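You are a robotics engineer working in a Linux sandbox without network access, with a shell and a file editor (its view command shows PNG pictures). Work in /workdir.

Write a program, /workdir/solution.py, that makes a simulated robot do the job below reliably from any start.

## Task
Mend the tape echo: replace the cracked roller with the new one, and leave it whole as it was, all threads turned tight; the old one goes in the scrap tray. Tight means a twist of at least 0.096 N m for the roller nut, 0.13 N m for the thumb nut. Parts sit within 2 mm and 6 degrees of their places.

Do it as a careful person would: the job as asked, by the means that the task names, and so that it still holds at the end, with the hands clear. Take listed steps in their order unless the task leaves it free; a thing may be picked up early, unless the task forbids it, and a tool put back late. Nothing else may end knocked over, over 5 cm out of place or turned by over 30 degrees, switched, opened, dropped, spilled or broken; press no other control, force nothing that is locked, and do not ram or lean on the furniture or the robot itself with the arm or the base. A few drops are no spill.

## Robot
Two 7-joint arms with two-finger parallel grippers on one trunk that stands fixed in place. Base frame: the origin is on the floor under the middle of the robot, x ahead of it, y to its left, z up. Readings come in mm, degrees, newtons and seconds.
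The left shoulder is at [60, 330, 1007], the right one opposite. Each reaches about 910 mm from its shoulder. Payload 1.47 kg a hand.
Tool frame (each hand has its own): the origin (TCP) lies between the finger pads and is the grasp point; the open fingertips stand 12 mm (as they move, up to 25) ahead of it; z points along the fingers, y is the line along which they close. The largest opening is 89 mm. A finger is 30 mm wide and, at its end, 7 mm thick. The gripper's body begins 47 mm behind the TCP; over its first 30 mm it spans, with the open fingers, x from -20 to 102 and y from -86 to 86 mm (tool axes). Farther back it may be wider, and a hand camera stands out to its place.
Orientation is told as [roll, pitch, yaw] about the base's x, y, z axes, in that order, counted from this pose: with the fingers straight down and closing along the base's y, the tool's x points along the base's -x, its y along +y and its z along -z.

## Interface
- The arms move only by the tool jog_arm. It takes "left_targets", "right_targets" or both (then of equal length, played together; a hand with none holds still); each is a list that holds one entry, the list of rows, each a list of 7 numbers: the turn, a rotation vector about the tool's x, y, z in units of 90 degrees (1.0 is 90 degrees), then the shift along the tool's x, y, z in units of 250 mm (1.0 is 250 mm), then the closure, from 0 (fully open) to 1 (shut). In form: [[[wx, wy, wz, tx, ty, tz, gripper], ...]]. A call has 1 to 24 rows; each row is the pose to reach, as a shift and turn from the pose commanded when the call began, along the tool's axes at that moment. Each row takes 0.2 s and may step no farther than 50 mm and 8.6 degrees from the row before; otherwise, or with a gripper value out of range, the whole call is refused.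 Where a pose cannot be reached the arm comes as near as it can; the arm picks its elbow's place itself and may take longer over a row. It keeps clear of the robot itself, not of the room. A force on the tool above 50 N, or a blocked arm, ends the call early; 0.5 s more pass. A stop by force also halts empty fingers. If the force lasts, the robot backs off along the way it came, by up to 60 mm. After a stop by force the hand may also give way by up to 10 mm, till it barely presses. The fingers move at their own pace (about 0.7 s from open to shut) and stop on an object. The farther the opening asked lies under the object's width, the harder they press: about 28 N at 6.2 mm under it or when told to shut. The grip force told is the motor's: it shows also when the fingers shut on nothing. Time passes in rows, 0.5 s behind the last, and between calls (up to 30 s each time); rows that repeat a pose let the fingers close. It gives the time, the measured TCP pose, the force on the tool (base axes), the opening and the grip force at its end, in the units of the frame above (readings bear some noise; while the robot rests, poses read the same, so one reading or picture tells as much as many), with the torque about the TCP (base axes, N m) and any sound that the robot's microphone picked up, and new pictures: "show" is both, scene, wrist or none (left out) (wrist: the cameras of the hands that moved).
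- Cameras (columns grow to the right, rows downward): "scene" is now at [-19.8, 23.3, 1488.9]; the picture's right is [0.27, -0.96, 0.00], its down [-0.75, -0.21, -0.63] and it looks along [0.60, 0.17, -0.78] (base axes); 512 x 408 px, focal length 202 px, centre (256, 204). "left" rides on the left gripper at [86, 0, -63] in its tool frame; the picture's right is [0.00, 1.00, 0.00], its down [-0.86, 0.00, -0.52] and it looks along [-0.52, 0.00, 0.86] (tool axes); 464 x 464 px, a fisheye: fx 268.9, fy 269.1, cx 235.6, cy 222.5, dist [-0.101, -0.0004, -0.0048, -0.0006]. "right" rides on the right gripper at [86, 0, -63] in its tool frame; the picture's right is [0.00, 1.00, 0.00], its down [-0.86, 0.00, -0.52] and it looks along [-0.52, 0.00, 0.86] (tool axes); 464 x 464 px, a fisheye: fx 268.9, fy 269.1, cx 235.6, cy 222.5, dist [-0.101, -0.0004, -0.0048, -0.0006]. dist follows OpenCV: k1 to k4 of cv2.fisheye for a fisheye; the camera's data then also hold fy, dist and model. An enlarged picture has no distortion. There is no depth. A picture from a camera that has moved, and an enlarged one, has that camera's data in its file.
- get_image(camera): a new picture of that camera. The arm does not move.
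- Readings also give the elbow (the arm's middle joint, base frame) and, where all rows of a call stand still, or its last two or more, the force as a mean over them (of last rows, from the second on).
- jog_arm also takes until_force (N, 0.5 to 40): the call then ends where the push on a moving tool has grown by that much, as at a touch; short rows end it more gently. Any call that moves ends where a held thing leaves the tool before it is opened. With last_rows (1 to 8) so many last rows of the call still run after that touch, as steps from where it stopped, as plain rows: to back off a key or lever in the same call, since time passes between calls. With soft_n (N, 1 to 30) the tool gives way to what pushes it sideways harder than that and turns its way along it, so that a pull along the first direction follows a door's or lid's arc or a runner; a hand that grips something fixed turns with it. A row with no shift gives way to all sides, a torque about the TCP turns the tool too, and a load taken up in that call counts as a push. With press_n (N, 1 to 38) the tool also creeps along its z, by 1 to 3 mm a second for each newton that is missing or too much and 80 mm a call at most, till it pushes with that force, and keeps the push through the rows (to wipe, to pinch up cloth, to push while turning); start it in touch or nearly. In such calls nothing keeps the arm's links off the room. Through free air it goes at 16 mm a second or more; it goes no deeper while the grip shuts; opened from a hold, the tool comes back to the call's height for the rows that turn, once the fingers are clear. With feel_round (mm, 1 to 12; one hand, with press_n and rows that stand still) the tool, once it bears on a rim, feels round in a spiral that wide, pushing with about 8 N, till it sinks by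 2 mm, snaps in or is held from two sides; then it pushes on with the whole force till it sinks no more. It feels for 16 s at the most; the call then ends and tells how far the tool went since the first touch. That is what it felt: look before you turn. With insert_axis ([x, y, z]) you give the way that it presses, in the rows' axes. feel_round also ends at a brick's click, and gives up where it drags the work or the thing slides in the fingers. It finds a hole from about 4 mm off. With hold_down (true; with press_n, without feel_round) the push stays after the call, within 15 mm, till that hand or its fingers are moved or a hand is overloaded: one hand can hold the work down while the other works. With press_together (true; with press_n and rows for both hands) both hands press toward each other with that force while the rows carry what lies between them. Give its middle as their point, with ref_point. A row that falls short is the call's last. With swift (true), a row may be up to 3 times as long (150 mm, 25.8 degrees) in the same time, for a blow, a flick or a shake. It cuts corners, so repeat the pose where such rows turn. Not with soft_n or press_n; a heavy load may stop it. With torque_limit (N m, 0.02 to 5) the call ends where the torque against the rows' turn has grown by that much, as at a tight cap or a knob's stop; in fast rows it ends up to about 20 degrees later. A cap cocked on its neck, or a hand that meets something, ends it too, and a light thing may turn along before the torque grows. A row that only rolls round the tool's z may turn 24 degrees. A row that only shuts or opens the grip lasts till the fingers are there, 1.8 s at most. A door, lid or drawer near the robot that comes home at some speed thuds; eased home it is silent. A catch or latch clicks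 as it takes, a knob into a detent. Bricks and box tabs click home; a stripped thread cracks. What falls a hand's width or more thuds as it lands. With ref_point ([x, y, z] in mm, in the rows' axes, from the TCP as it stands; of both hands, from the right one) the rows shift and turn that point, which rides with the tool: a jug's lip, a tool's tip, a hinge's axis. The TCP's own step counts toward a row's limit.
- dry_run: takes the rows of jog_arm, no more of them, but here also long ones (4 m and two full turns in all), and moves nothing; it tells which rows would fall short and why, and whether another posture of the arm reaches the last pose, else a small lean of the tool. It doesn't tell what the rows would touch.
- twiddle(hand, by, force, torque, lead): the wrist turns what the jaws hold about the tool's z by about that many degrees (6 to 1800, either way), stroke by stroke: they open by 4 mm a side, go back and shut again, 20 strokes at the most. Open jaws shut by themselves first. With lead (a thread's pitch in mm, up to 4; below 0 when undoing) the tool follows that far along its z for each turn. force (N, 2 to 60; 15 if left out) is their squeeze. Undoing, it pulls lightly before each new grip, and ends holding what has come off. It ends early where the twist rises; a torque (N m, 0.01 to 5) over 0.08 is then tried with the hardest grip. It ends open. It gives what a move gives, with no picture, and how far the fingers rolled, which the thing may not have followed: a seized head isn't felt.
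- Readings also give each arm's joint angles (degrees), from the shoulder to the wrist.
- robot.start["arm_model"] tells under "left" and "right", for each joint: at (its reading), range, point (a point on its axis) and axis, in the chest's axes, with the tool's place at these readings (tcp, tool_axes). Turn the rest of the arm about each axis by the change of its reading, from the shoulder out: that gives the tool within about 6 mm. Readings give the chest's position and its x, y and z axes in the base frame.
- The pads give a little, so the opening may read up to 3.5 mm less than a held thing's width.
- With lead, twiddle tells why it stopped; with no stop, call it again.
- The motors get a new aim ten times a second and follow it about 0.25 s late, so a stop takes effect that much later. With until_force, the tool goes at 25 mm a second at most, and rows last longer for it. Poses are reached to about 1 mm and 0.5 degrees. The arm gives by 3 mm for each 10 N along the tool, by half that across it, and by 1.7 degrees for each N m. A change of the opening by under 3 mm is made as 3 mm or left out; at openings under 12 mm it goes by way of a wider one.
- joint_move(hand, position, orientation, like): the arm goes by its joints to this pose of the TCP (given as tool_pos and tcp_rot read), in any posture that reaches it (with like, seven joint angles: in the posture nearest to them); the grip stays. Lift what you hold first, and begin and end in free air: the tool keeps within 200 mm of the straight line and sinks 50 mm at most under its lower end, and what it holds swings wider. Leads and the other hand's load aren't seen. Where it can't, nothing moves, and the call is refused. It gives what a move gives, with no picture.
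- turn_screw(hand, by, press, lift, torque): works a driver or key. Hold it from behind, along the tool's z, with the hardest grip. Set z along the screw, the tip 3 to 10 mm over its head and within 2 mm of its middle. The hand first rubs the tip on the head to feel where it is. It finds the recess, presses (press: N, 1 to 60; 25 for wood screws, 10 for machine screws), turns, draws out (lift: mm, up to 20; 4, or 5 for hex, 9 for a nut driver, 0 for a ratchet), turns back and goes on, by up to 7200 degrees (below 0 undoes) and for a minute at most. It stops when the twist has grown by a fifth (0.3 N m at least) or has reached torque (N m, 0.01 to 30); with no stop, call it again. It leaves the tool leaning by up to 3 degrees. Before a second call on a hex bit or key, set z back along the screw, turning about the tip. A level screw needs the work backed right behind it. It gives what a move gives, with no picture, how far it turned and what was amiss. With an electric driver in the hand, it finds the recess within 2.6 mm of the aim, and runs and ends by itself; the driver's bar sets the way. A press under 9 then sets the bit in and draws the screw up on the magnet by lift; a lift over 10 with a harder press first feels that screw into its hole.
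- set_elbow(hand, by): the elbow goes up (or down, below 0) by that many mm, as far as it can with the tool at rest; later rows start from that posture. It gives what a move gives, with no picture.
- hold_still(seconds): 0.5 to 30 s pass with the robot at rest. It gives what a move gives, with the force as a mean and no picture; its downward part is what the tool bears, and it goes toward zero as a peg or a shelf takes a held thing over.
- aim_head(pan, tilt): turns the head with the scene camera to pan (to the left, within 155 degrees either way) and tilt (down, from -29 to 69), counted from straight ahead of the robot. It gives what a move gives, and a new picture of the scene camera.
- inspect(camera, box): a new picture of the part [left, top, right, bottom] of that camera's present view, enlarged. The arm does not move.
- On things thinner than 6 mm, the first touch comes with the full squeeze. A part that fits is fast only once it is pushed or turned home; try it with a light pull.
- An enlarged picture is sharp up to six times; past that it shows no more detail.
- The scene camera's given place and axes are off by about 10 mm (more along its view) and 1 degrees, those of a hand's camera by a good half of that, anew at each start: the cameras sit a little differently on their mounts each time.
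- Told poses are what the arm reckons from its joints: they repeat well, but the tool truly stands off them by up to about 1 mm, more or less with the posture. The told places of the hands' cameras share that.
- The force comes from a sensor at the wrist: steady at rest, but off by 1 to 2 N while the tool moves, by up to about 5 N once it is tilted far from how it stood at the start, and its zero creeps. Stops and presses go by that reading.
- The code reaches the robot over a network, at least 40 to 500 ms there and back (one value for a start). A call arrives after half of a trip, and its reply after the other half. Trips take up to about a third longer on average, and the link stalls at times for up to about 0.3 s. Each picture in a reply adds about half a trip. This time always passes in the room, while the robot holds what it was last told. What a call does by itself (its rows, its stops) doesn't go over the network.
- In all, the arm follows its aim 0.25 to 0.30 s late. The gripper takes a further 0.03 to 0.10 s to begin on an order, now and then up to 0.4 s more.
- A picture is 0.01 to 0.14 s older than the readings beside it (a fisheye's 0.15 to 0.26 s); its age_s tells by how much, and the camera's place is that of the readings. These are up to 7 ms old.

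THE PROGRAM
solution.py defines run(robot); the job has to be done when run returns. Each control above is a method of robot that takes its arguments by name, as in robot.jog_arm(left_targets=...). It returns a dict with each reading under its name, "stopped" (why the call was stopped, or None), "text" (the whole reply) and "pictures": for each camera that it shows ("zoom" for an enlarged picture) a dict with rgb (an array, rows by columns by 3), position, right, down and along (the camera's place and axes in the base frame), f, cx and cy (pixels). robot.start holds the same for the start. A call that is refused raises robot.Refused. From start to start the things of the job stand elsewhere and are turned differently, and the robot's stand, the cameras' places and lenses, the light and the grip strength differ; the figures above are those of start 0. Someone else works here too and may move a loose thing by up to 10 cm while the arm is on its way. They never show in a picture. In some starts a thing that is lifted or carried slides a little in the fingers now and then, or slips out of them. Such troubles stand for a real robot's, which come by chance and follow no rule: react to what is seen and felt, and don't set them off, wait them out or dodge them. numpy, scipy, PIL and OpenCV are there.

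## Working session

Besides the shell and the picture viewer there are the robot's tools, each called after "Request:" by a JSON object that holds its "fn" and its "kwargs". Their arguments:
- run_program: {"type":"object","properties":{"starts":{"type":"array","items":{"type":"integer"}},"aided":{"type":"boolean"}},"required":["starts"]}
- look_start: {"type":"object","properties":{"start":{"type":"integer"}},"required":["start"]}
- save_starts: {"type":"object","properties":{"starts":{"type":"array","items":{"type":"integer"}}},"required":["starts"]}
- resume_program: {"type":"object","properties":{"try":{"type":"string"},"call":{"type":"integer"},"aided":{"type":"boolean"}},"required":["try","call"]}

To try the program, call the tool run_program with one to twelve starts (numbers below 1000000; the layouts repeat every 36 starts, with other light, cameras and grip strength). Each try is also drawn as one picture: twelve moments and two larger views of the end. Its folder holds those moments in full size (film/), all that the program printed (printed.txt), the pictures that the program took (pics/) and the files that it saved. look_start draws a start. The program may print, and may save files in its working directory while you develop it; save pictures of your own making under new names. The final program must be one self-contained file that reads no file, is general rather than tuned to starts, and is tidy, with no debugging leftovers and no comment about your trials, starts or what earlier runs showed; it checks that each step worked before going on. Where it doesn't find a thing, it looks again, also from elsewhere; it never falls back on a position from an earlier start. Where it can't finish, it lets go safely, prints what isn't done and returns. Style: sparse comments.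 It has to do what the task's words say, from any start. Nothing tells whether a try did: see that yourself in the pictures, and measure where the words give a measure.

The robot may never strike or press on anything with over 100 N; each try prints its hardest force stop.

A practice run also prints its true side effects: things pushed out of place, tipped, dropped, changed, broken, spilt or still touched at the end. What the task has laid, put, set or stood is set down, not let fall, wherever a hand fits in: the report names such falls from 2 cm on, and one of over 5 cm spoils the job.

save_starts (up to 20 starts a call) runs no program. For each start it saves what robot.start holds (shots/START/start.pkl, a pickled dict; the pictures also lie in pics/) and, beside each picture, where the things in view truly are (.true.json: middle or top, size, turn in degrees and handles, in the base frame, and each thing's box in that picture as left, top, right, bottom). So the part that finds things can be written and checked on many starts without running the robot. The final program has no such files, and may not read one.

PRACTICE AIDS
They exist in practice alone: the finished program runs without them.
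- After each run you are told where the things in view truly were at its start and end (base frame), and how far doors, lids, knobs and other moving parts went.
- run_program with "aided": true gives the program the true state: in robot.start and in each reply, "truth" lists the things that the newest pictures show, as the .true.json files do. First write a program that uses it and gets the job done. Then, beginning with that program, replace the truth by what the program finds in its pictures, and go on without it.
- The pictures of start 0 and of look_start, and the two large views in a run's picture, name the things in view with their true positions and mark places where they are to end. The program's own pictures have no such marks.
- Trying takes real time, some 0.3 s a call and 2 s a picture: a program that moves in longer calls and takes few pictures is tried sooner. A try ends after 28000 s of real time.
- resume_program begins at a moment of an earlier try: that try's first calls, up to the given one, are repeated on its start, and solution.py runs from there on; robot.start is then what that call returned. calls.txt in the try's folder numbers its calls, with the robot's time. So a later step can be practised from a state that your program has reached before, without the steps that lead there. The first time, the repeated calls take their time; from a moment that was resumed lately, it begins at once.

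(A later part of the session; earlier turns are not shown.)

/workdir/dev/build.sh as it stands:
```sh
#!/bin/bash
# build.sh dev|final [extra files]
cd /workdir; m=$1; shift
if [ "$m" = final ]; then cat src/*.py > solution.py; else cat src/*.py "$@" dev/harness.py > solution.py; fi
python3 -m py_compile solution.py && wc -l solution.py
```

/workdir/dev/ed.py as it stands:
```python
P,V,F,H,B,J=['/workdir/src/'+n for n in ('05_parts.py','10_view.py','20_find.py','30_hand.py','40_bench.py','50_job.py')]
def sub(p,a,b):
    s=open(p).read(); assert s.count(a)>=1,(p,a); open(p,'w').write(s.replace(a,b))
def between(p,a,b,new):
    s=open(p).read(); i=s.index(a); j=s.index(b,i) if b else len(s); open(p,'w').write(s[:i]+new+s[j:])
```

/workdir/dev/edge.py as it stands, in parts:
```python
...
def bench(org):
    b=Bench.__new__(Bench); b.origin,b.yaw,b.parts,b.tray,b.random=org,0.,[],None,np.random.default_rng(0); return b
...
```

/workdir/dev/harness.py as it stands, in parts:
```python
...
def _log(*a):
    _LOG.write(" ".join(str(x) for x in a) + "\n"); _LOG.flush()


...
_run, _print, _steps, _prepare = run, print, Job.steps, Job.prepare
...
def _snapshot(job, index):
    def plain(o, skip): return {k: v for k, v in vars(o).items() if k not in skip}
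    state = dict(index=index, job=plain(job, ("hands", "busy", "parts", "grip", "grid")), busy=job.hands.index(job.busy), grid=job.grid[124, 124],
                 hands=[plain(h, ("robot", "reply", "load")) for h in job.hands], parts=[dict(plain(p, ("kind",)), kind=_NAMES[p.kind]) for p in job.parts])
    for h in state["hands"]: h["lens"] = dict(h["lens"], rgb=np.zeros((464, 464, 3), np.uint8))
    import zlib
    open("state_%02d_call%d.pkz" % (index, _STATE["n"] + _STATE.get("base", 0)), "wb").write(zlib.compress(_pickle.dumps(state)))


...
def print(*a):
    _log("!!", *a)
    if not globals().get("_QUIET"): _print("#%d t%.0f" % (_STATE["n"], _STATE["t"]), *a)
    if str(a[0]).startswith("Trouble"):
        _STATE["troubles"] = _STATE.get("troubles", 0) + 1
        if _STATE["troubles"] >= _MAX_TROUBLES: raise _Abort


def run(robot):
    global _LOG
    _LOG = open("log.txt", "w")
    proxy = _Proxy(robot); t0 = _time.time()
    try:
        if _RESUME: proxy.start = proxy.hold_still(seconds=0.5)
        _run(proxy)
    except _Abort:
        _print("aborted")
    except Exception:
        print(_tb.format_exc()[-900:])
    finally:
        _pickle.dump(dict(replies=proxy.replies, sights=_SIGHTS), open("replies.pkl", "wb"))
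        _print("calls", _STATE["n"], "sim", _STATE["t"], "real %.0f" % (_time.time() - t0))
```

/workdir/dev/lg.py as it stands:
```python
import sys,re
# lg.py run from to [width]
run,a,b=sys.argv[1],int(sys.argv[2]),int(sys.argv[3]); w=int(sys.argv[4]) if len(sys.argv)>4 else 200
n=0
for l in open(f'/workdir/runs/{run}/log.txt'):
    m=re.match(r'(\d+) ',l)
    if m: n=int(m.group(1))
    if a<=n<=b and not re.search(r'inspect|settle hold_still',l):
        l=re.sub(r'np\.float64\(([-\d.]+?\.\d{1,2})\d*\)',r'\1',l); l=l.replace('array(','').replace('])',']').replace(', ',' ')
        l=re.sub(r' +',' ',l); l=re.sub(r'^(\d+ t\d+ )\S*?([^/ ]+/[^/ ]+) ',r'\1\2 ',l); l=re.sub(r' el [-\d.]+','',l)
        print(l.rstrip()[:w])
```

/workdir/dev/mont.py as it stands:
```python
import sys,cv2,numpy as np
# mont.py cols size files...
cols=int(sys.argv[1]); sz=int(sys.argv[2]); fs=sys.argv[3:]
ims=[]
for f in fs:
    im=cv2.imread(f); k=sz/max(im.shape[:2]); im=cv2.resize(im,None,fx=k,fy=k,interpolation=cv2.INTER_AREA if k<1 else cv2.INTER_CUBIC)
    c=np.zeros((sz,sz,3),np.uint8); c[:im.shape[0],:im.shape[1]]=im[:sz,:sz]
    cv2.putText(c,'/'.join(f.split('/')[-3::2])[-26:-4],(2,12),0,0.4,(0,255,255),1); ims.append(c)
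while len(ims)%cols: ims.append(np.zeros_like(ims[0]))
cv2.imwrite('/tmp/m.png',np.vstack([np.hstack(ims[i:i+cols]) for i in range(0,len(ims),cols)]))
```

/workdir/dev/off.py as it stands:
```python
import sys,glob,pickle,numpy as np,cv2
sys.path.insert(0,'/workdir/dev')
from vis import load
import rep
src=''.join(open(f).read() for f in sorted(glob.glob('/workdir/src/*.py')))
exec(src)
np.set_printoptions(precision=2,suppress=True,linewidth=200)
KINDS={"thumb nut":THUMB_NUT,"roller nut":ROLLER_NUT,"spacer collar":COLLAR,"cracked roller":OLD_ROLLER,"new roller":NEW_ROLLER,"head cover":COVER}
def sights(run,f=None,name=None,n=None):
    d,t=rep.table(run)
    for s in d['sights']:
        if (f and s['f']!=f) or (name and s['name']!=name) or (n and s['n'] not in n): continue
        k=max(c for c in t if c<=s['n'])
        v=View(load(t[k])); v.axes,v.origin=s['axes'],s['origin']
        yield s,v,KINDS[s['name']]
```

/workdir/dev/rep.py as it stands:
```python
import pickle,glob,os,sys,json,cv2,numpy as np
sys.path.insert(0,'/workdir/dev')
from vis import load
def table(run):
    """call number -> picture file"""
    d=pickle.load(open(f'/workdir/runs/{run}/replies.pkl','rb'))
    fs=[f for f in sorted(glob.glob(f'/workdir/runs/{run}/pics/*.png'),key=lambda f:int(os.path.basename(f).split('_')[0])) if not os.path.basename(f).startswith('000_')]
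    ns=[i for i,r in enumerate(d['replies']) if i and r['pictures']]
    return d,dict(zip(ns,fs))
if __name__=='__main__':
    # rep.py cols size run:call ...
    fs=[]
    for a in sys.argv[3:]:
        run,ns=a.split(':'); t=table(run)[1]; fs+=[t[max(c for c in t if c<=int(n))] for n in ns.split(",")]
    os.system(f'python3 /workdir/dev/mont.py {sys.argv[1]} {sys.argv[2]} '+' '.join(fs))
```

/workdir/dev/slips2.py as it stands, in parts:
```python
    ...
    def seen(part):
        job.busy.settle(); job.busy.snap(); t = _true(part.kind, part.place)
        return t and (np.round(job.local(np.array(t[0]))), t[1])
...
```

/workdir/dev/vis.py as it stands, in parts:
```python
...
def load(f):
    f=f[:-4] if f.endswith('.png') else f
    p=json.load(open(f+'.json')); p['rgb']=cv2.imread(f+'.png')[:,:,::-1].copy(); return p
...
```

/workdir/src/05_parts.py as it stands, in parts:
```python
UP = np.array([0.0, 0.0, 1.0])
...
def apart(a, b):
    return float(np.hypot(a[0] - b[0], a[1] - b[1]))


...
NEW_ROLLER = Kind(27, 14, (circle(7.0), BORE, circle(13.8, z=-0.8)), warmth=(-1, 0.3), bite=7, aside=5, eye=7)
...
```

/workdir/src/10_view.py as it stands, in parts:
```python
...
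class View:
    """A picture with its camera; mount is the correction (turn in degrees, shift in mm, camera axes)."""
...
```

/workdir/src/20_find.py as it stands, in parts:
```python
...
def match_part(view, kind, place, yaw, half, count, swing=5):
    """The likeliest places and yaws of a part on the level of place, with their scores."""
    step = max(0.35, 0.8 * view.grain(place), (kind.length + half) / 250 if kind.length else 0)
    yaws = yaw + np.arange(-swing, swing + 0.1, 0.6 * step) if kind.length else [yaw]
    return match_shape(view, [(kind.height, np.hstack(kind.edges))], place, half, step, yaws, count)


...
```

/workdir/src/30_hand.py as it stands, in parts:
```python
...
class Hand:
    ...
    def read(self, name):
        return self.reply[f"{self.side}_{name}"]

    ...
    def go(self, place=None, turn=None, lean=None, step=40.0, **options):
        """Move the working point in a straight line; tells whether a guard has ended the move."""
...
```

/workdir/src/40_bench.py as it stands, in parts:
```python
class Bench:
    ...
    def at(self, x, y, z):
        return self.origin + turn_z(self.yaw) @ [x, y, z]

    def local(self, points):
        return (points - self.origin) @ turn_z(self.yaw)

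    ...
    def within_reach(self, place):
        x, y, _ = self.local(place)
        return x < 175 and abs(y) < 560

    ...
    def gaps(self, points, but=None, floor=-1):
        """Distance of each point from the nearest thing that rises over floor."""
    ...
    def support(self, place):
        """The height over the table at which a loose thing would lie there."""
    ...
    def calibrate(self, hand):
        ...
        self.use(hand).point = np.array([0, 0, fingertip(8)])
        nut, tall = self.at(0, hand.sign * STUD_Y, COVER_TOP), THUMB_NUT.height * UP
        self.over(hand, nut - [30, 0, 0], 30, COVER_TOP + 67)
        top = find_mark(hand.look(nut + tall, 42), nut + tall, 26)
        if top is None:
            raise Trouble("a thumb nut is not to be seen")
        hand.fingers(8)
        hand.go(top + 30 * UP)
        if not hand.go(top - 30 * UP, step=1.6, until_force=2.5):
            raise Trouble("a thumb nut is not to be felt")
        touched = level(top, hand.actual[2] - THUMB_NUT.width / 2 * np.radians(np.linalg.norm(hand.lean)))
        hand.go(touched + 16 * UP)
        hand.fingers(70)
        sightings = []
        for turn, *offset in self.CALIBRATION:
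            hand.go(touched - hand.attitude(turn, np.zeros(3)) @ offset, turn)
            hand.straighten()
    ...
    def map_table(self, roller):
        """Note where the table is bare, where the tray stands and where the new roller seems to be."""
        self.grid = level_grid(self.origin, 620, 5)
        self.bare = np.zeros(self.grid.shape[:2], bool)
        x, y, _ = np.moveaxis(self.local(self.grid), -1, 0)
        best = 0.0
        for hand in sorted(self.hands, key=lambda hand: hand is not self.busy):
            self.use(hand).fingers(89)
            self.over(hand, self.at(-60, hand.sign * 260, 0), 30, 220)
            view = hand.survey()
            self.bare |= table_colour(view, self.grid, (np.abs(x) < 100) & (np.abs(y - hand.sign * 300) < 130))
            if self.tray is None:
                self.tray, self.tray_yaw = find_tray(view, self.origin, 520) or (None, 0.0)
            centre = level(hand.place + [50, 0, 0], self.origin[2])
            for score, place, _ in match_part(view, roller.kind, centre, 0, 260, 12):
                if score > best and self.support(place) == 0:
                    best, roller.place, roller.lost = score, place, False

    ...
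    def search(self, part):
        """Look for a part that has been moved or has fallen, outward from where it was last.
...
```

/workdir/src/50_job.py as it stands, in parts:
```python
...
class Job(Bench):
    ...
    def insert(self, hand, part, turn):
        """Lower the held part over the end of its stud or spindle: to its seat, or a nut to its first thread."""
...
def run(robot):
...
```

```bash
cd /workdir; tail -3 runs/025_start83/log.txt | cut -c1-200; tail -12 dev/slips2.py; grep -n "def _steps_slip" -A16 dev/slips2.py | tail -8; for s in 87 91; do echo == $s; python3 dev/lg.py 025_start$s 70 800 200 | grep "sight new\|== map\|== search\|!!" | awk 'NR<=9' ; done
```

```text
                                                                                                           ~~~~~~~~~~~~~^^^^^^^
AttributeError: Can't get local object '_steps_slip.<locals>.search'

    def search(part):
        if part.kind.length:
            job.peer(job.use(job.nearest(part.place)), part.place, 30, 220); t = seen(part)
            _log("LANDED", t)
            if not t or t[1] > 50: raise Missing(f"cover landed {t}")
        return search0(part)
    job.search = search
    s = _steps0(job); d = lambda *ix: [("drop", test, p[i]) for i in ix]
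    k = int(rng.integers(0, 4))
    first = [("drag", drag(("flat", "rim", "rim", "deck")[k]), p[k % 2])]
    return s[:3] + first + d(*[2] * 9)
Job.steps = _steps_slip
40-        except Trouble as t: _log("GAVE UP", t); _print("GAVE UP", _STATE["n"], t); bad.add(part)
41-        except Exception: _log(_tb.format_exc()); _print("BUG", _tb.format_exc()[-200:]); job.recover(); bad.add(part)
42-        _SLIP["rows"] = None
43-    p = job.parts
44-    def seen(part):
45-        job.busy.settle(); job.busy.snap(); t = _true(part.kind, part.place)
46-        return t and (np.round(job.local(np.array(t[0]))), t[1])
47-    def drag(how):
== 87
 == map_table ['new roller'] None ([640.05 80.37 739.84] 0.07 [655.05 362.37 743.84] 0.0 [576.73 57.5 739.84] False)
 sight new roller [576.73 57.5 739.84] -> None scores [0.17 0.16 0.13] swell -0.10 share 0.25 | true ([780.0 -181.0 747.0] 0 -141.0)
 sight new roller [572.16 107.04 739.84] -> None scores [0.28 -2.0 -2.0] swell 0.10 share 0.27 | true ([780.0 -181.0 747.0] 0 -141.0)
 sight new roller [572.82 43.16 739.84] -> None scores [0.26 -2.0 -2.0] swell 0.01 share 0.25 | true ([780.0 -181.0 747.0] 0 -141.0)
 sight new roller [572.16 129.85 739.84] -> None scores [0.26 0.23 -2.0] swell 0.04 share 0.29 | true ([780.0 -181.0 747.0] 0 -141.0)
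 sight new roller [573.36 41.84 739.84] -> None scores [0.27 -2.0 -2.0] swell 0.07 share 0.25 | true ([780.0 -181.0 747.0] 0 -141.0)
 sight new roller [572.7 128. 739.84] -> None scores [0.25 0.24 -2.0] swell 0.03 share 0.25 | true ([780.0 -181.0 747.0] 0 -141.0)
 sight new roller [572.04 106.13 739.84] -> None scores [0.26 0.23 0.13] swell -0.13 share 0.24 | true ([780.0 -181.0 747.0] 0 -141.0)
 sight new roller [658.77 -13.86 795.84] -> None scores [0.15 0.14 -2.0] swell 0.20 share 0.17 | true ([780.0 -181.0 747.0] 0 -141.0)
== 91
 == map_table ['new roller'] None ([ 639.44 -119.93 738.54] -0.26 [657.44 162.07 742.54] 0.0 [575.36 -91.41 738.54] False)
 sight new roller [575.36 -91.41 738.54] -> None scores [0.3 0.18 0.18] swell 0.09 share 0.28 | true ([761.0 -434.0 747.0] 0 49.0)
 sight new roller [ 570.89 -166.56 738.54] -> None scores [0.25 0.25 -2.0] swell -0.05 share 0.21 | true ([761.0 -434.0 747.0] 0 49.0)
 sight new roller [ 570.15 -122.66 738.54] -> None scores [0.28 0.25 0.09] swell 0.16 share 0.23 | true ([761.0 -434.0 747.0] 0 49.0)
 sight new roller [570.89 -80.99 738.54] -> None scores [0.27 -2.0 -2.0] swell -0.19 share 0.25 | true ([761.0 -434.0 747.0] 0 49.0)
 sight new roller [ 571.66 -163.3 738.54] -> None scores [0.29 0.27 0.08] swell -0.22 share 0.23 | true ([761.0 -434.0 747.0] 0 49.0)
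 sight new roller [571.66 -92.94 738.54] -> None scores [0.33 0.08 -2.0] swell 0.31 share 0.25 | true ([761.0 -434.0 747.0] 0 49.0)
 sight new roller [ 570.92 -121.82 738.54] -> None scores [0.27 -2.0 -2.0] swell 0.10 share 0.26 | true ([761.0 -434.0 747.0] 0 49.0)
 sight new roller [657.64 -26.15 794.54] -> None scores [0.2 0.16 0.14] swell 0.37 share 0.27 | true ([761.0 -434.0 747.0] 0 49.0)
```

```bash
cd /workdir; grep -n "map_table/survey/snap" runs/025_start{87,91,90}/log.txt; python3 - <<'EOF'
import re,subprocess
a=[]
for s in (87,91,90):
    L=open(f'/workdir/runs/025_start{s}/log.txt').read()
    a.append(f'025_start{s}:'+re.search(r'(\d+) \S*map_table/survey/snap get_image right',L).group(1))
subprocess.run(['python3','dev/rep.py','3','520',*a])
EOF
```

```text
runs/025_start87/log.txt:101:78 prepare/map_table/survey/snap get_image right
runs/025_start87/log.txt:106:83 prepare/map_table/survey/snap get_image left
runs/025_start91/log.txt:168:129 prepare/map_table/survey/snap get_image left
runs/025_start91/log.txt:173:134 prepare/map_table/survey/snap get_image rightTraceback (most recent call last):
  File "<stdin>", line 5, in <module>
AttributeError: 'NoneType' object has no attribute 'group'
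```

View /tmp/m.png

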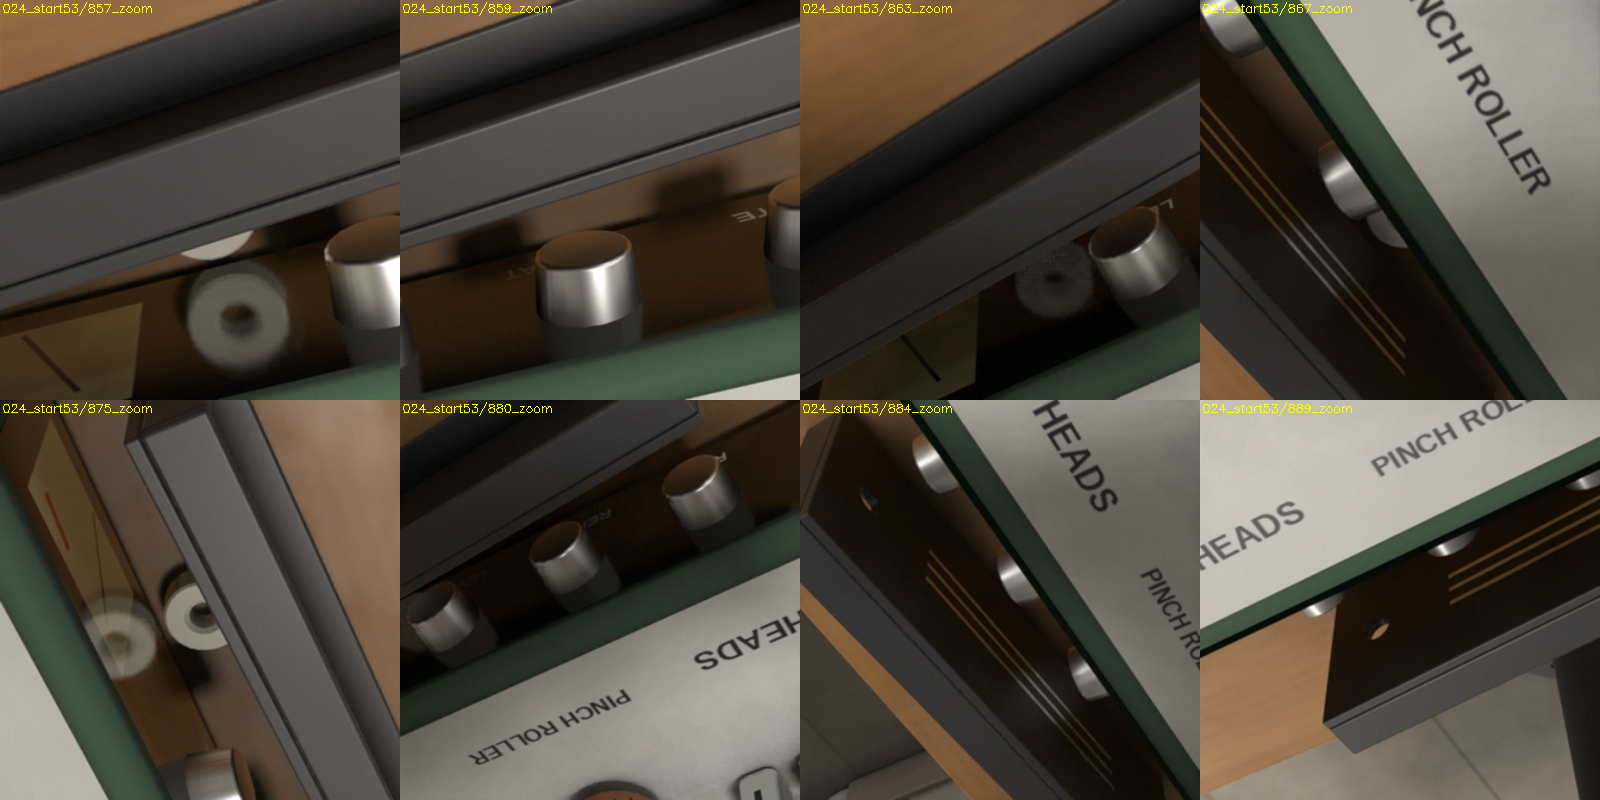

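```bash
cd /workdir; grep -n "!!\|== " runs/025_start90/log.txt | cut -c1-200 | head; grep -c . runs/025_start90/log.txt; grep -n "map_table" runs/025_start90/log.txt | cut -c1-150| head -8; grep -h "!! Trouble" runs/025_start*/log.txt | sort | uniq -c; python3 dev/rep.py 3 520 025_start87:78 025_start91:134
```

```text
9:   == find_echo [] None (array([685. , -17.5, 758.1]), np.float64(-1.0))
18:!! Trouble: a thumb nut is not to be felt.
28:!! Trouble: a thumb nut is not to be felt.
38:!! Trouble: a thumb nut is not to be felt.
48:!! Trouble: a thumb nut is not to be felt.
58:!! Trouble: a thumb nut is not to be felt.
68:!! Trouble: a thumb nut is not to be felt.
78:!! Trouble: a thumb nut is not to be felt.
88:!! Trouble: a thumb nut is not to be felt.
98:!! Trouble: a thumb nut is not to be felt.
131
     14 !! Trouble: a thumb nut is not to be felt.
      1 !! Trouble: the fingers may have touched down beside a thumb nut.
```

View /tmp/m.png

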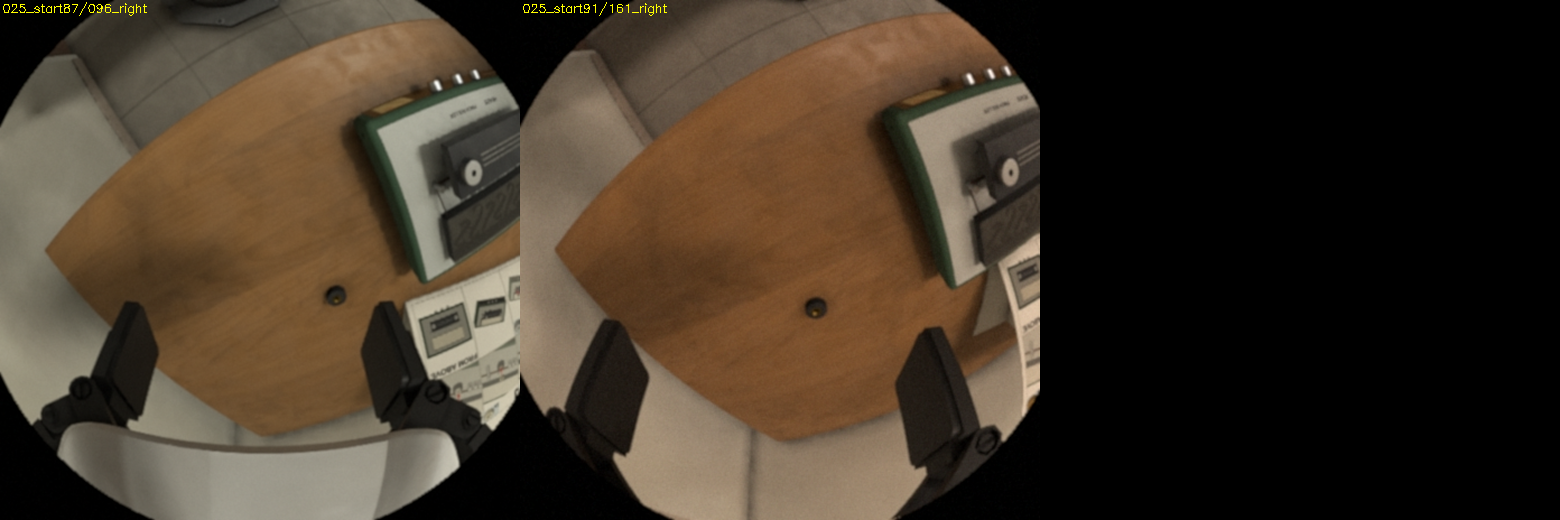

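```bash
cd /workdir; python3 dev/lg.py 025_start90 1 22 180; echo; python3 dev/lg.py 025_start91 1 100 180 | grep "find_echo\|!!\|== cal\|until_force\|sight" | head -24; grep -h "== find_echo" runs/02*/log.txt | sed 's/.*array(\[//; s/\]).*//' | awk -F, '{print $3-740}' | sort -n | tr '\n' ' '
```

```text
1 t2 prepare/rest l {'position': [520.0 330.0 1007.1] 'orientation': [0 0 40] 'like': [0 -3 0 115 0 68 -140]} p [520.1 330.4 1006.9] [-0.2 0.1 40.0] F [0.4 0.1 -0.4] Mz 0.01 op 88.
2 t4 prepare/rest r {'position': [520.0 -330.0 1007.1] 'orientation': [0 0 -40] 'like': [0 -3 0 115 0 68 -140]} p [520.3 -331.0 1006.5] [-0.1 0.0 -40.1] F [-0.2 0.0 -0.2] Mz 0.0 op
3 t18 find_echo/go r p [726.4 -10.8 1009.1] [11.6 -8.1 -30.7] F [-0.2 -0.2 -0.2] Mz 0.01 op 88.8 0.0 j7 -122.2
5 prepare/find_echo/survey/snap get_image right
6 t22 find_echo/go r p [640.4 -22.8 1048.8] [0.8 -0.2 -29.9] F [-0.1 -0.2 0.1] Mz 0.01 op 88.8 0.0 j7 -119.9
8 prepare/find_echo/survey/snap get_image right
 == find_echo [] None ([685. -17.5 758.1] -1.0)
9 t25 over/go r p [654.1 -92.0 949.9] [0.2 -0.3 -29.9] F [0.0 -0.2 0.1] Mz 0.02 op 88.8 0.1 j7 -124.9
 sight thumb nut [679.11 -88.58 869.94] -> ([0.06 0.07 0. ] -0.0) scores [0.8 -2.0 -2.0] swell -0.21 share 0.70 | true ([690.0 -95.0 845.0] 0 -90.0)
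12 t29 calibrate/fingers r p [654.6 -92.4 950.2] [0.1 -0.3 -29.9] F [-0.4 0.2 -0.4] Mz 0.02 op 7.2 0.1 j7 -124.9
13 t30 calibrate/go r p [679.9 -87.6 940.3] [0.1 -0.1 -29.9] F [-0.7 0.0 0.4] Mz 0.02 op 7.2 0.1 j7 -125.6
14 t34 calibrate/go r {'until_force': 2.5} p [679.3 -89.0 906.6] [0.0 -0.1 -29.9] F [-0.4 -0.2 0.0] Mz 0.02 op 7.2 0.0 j7 -125.3
15 t39 calibrate/go r {'until_force': 2.5} p [679.3 -89.3 876.0] [0.0 -0.1 -29.9] F [-0.2 -0.2 1.7] Mz 0.01 op 7.2 0.1 j7 -125.9
!! Trouble: a thumb nut is not to be felt.
16 t40 rise/go r p [678.6 -89.3 907.1] [0.0 -0.1 -29.9] F [-0.7 0.3 -0.4] Mz 0.02 op 7.2 0.0 j7 -126.0
17 t41 over/go r p [653.8 -93.5 946.8] [0.0 -0.1 -29.9] F [-0.4 -0.2 0.0] Mz 0.01 op 7.2 0.1 j7 -125.5
 sight thumb nut [679.13 -89.04 869.79] -> ([0.22 0.26 0. ] -0.0) scores [0.84 -2.0 -2.0] swell -0.21 share 0.78 | true ([690.0 -95.0 845.0] 0 -90.0)
20 t43 calibrate/fingers r p [653.7 -93.3 947.0] [0.0 -0.1 -29.9] F [-0.3 0.0 -0.1] Mz 0.01 op 7.2 0.1 j7 -125.5
21 t44 calibrate/go r p [679.0 -89.0 936.7] [0.0 0.0 -29.9] F [-0.3 0.1 -0.4] Mz 0.01 op 7.2 0.0 j7 -126.1
22 t48 calibrate/go r {'until_force': 2.5} p [678.8 -88.6 907.1] [0.0 -0.1 -29.9] F [0.0 0.0 0.0] Mz 0.01 op 7.2 0.0 j7 -125.8

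3 t18 find_echo/go r p [590.9 -124.9 1042.4] [-0.1 -0.1 -30.3] F [0.6 0.0 0.0] Mz 0.0 op 88.8 0.0 j7 -126.9
5 prepare/find_echo/survey/snap get_image right
 == find_echo [] None ([ 625.1 -117.5 754. ] -1.0)
 sight thumb nut [ 619.98 -190.37 865.98] -> ([0.16 0.02 0. ] 0.0) scores [0.81 -2.0 -2.0] swell -0.16 share 0.77 | true ([640.0 -195.0 845.0] 0 -90.0)
11 t32 calibrate/go r {'until_force': 2.5} p [620.1 -190.2 902.8] [0.0 0.0 -30.0] F [0.3 0.0 0.0] Mz 0.01 op 7.3 0.0 j7 -134.2
12 t36 calibrate/go r {'until_force': 2.5} p [620.3 -190.1 874.2] [0.1 0.0 -30.0] F [-0.7 0.0 2.2] Mz 0.0 op 7.3 0.0 j7 -134.0
!! Trouble: a thumb nut is not to be felt.
 sight thumb nut [ 620.03 -190.04 865.9 ] -> ([ 0.17 -0.23 0. ] 0.0) scores [0.83 -2.0 -2.0] swell -0.18 share 0.79 | true ([640.0 -195.0 845.0] 0 -90.0)
19 t48 calibrate/go r {'until_force': 2.5} p [620.0 -190.3 902.6] [0.0 0.0 -30.0] F [0.1 0.1 -0.2] Mz 0.01 op 7.3 0.1 j7 -134.0
20 t53 calibrate/go r {'until_force': 2.5} p [620.4 -190.1 874.1] [0.1 0.0 -30.0] F [-0.1 -0.1 1.7] Mz 0.02 op 7.3 0.1 j7 -133.7
!! Trouble: a thumb nut is not to be felt.
 sight thumb nut [ 619.98 -190.03 865.91] -> ([ 0.19 -0.22 0. ] -0.0) scores [0.81 -2.0 -2.0] swell -0.17 share 0.83 | true ([640.0 -195.0 845.0] 0 -90.0)
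27 t64 calibrate/go r {'until_force': 2.5} p [620.2 -190.1 902.5] [0.0 0.0 -30.0] F [0.4 0.0 0.0] Mz 0.01 op 7.3 0.1 j7 -133.7
28 t69 calibrate/go r {'until_force': 2.5} p [620.4 -189.8 874.1] [0.0 0.0 -30.0] F [0.0 -0.2 0.5] Mz 0.0 op 7.3 0.1 j7 -133.4
 sight thumb nut [ 621.44 -190.67 862.04] -> ([0.32 0.02 0. ] -0.0) scores [0.82 -2.0 -2.0] swell -0.17 share 0.81 | true ([640.0 -195.0 845.0] 0 -90.0)
 sight thumb nut [ 613.57 -186.59 865.46] -> ([ 1.16 -0.25 0. ] -0.0) scores [0.84 -2.0 -2.0] swell -0.27 share 0.91 | true ([640.0 -195.0 845.0] 0 -90.0)
 sight thumb nut [ 620.39 -193.84 866.16] -> ([ 0.04 -0.07 0. ] -0.0) scores [0.96 -2.0 -2.0] swell -0.21 share 0.88 | true ([640.0 -195.0 845.0] 0 -90.0)
 sight thumb nut [ 624.63 -188.81 861.93] -> ([ 0.17 -0.26 0. ] -0.0) scores [0.75 -2.0 -2.0] swell -0.13 share 0.71 | true ([640.0 -195.0 845.0] 0 -90.0)
 sight thumb nut [ 642.82 -178.14 862.06] -> ([-0.19 -0.34 0. ] 0.0) scores [0.83 -2.0 -2.0] swell -0.17 share 0.78 | true ([640.0 -195.0 845.0] 0 -90.0)
 sight thumb nut [ 654.45 -199.94 862.06] -> ([-0.2 0.22 0. ] -0.0) scores [0.89 -2.0 -2.0] swell -0.17 share 0.86 | true ([640.0 -195.0 845.0] 0 -90.0)
 sight thumb nut [ 649.38 -198.28 865.4 ] -> ([ 0.77 -0.13 0. ] -0.0) scores [0.87 -2.0 -2.0] swell -0.27 share 0.98 | true ([640.0 -195.0 845.0] 0 -90.0)
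 sight thumb nut [ 651.5 -198.28 856.03] -> ([-0.35 0.18 0. ] -0.0) scores [0.84 -2.0 -2.0] swell 0.02 share 0.80 | true ([640.0 -195.0 845.0] 0 -90.0)
!! Trouble: the fingers may have touched down beside a thumb nut.
 sight thumb nut [ 634.82 -193.71 841.93] -> ([ 0.21 -0.23 0. ] -0.0) scores [0.84 -2.0 -2.0] swell -0.10 share 0.76 | true ([640.0 -195.0 845.0] 0 -90.0)
-17.1 -13 -13 -9.1 -9.1 -8.9 -8.9 -7.9 -7.9 -7.9 -5.2 -5.2 -5 -4.9 -4 -4 -3.9 -3.9 -3.9 -3.9 -1.2 -1.1 -1.1 -1.1 -1.1 -1.1 -1.1 -1 -1 -1 -1 -0.9 -0.2 -0.2 -0.2 -0.2 -0.1 -0.1 0.1 2.8 2.8 2.9 3 3 3 3 3 3.1 3.1 3.2 7 7 9.8 9.8 10.1 10.9 10.9 11.1 12 14 14.1 18 18.1 18.1 
```

```bash
cd /workdir; cat > /tmp/t.py <<'EOF'
import re,glob,numpy as np
E=[]
for f in sorted(glob.glob('/workdir/runs/01[5-9]_start*/log.txt')+glob.glob('/workdir/runs/02*_start*/log.txt')):
    L=open(f).read().split('\n'); seen=set()
    for i,l in enumerate(L[:400]):
        m=re.match(r'\d+ t\d+ \S*calibrate/fingers (\w) .* op (\S+)',l)
        if m and float(m.group(2))<12 and m.group(1) not in seen:
            seen.add(m.group(1))
            s=[x for x in L[i-4:i] if 'sight thumb' in x]
            if not s: continue
            mm=re.search(r'nut \[(.*?)\] .*true \(\[(.*?)\]',s[-1])
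            if mm: E.append((*(np.array(mm.group(1).split(),float)-np.array(eval(mm.group(2)))+[0,0,6]),len(seen)))
E=np.array(E); np.set_printoptions(precision=1,suppress=True)
for k in (1,2):
    e=E[E[:,3]==k]; print(k,len(e),'mean',e.mean(0)[:3],'sd',e.std(0)[:3],'min',e.min(0)[:3],'max',e.max(0)[:3], 'lateral',np.sort(np.hypot(e[:,0],e[:,1]))[-5:])
EOF
python3 /tmp/t.py
```

```text
1 106 mean [-5.1  0.2  7.3] sd [5.1 4.  7.5] min [-20.  -11.1 -16. ] max [ 5.1 10.9 30.9] lateral [16.2 16.3 16.7 17.1 20.5]
2 105 mean [-5.3 -0.5  5.5] sd [4.6 3.9 5.9] min [-15.4 -11.   -8.4] max [ 5.3 10.7 21.5] lateral [13.5 14.8 16.5 16.7 16.9]
```

```bash
cd /workdir; cat > /tmp/e.py <<'EOF'
exec(open('/workdir/dev/ed.py').read())
sub(B, "if not hand.go(top - 30 * UP, step=1.6, until_force=2.5):", "if not hand.go(top - 60 * UP, step=1.6, until_force=2.5):")
EOF
python3 /tmp/e.py
cat > /tmp/t.py <<'EOF'
import sys,re,os
sys.path.insert(0,'/workdir/dev')
from edge import *
res=[]
for run in sorted(glob.glob('/workdir/runs/01[56]_start*')+glob.glob('/workdir/runs/02[0345]_start*')):
    run=os.path.basename(run)
    try:
        d,t=rep.table(run); L=open(f'/workdir/runs/{run}/log.txt').read()
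        org=np.array(re.search(r'== map_table.*?array\(\[ *([-\d.]+) *, *([-\d.]+) *, *([-\d.]+)',L).groups(),float)
    except Exception: continue
    b=bench(org); c=None; cands=[]
    for m in re.finditer(r'\n(\d+) \S*map_table/survey/snap \w+ (\w)',L):
        n=int(m.group(1)); v=View(load(t[n])); sign=1 if m.group(2)=='l' else -1
        tr=[x for x in d['replies'][n].get('truth',[]) if x['name']=='new roller']
        if tr: c=np.array(tr[0]['centre'])
        for score,place,_ in match_part(v,NEW_ROLLER,b.at(-10,sign*260,0),0,260,12):
            if b.gaps(place)>8 and b.within_reach(place) and b.local(place)[0]>-160: cands.append((score,place))
    if c is None: continue
    cands.sort(key=lambda x:-x[0])
    ok=[i for i,x in enumerate(cands) if apart(x[1],c)<22]
    other=[x[0] for x in cands if apart(x[1],c)>=22]
    res.append((run,ok[:1],round(cands[ok[0]][0],2) if ok else None,round(other[0],2) if other else 0,np.round(b.local(c))[:2]))
res.sort(key=lambda r:(r[2] or 0)-r[3])
print(len(res))
for r in res[:10]: print(r)
EOF
timeout 570 python3 /tmp/t.py
```

```text
47
('024_start78', [0], np.float64(0.54), np.float64(0.38), array([ 160., -271.]))
('020_start51', [0], np.float64(0.59), np.float64(0.37), array([ 140., -261.]))
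('025_start91', [0], np.float64(0.57), np.float64(0.35), array([ 122., -314.]))
('025_start87', [0], np.float64(0.57), np.float64(0.34), array([ 140., -261.]))
('020_start55', [0], np.float64(0.64), np.float64(0.33), array([ 121., -314.]))
('024_start51', [0], np.float64(0.63), np.float64(0.32), array([ 140., -261.]))
('023_start42', [0], np.float64(0.65), np.float64(0.33), array([ 160., -271.]))
('024_start55', [0], np.float64(0.66), np.float64(0.33), array([ 121., -314.]))
('023_start40', [0], np.float64(0.71), np.float64(0.35), array([   8., -229.]))
('020_start45', [0], np.float64(0.7), np.float64(0.33), array([  43., -304.]))
```

```bash
cd /workdir; cat > /tmp/e.py <<'EOF'
exec(open('/workdir/dev/ed.py').read())
sub(B, "if score > best and self.support(place) == 0:", "if score > best and self.within_reach(place) and self.gaps(place, roller) > 8:")
sub(B, "return x < 175 and abs(y) < 560", "return abs(x) < 175 and abs(y) < 560")
sub('/workdir/dev/harness.py', '("hands", "busy", "parts", "grip", "grid")', '("hands", "busy", "parts", "grip", "grid", "search", "locate")')
sub('/workdir/dev/harness.py', "        print(_tb.format_exc()[-900:])", "        _log(_tb.format_exc()); _print(_tb.format_exc()[-400:])")
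EOF
python3 /tmp/e.py; dev/build.sh dev dev/slips2.py
```

```text
1696 solution.py
```

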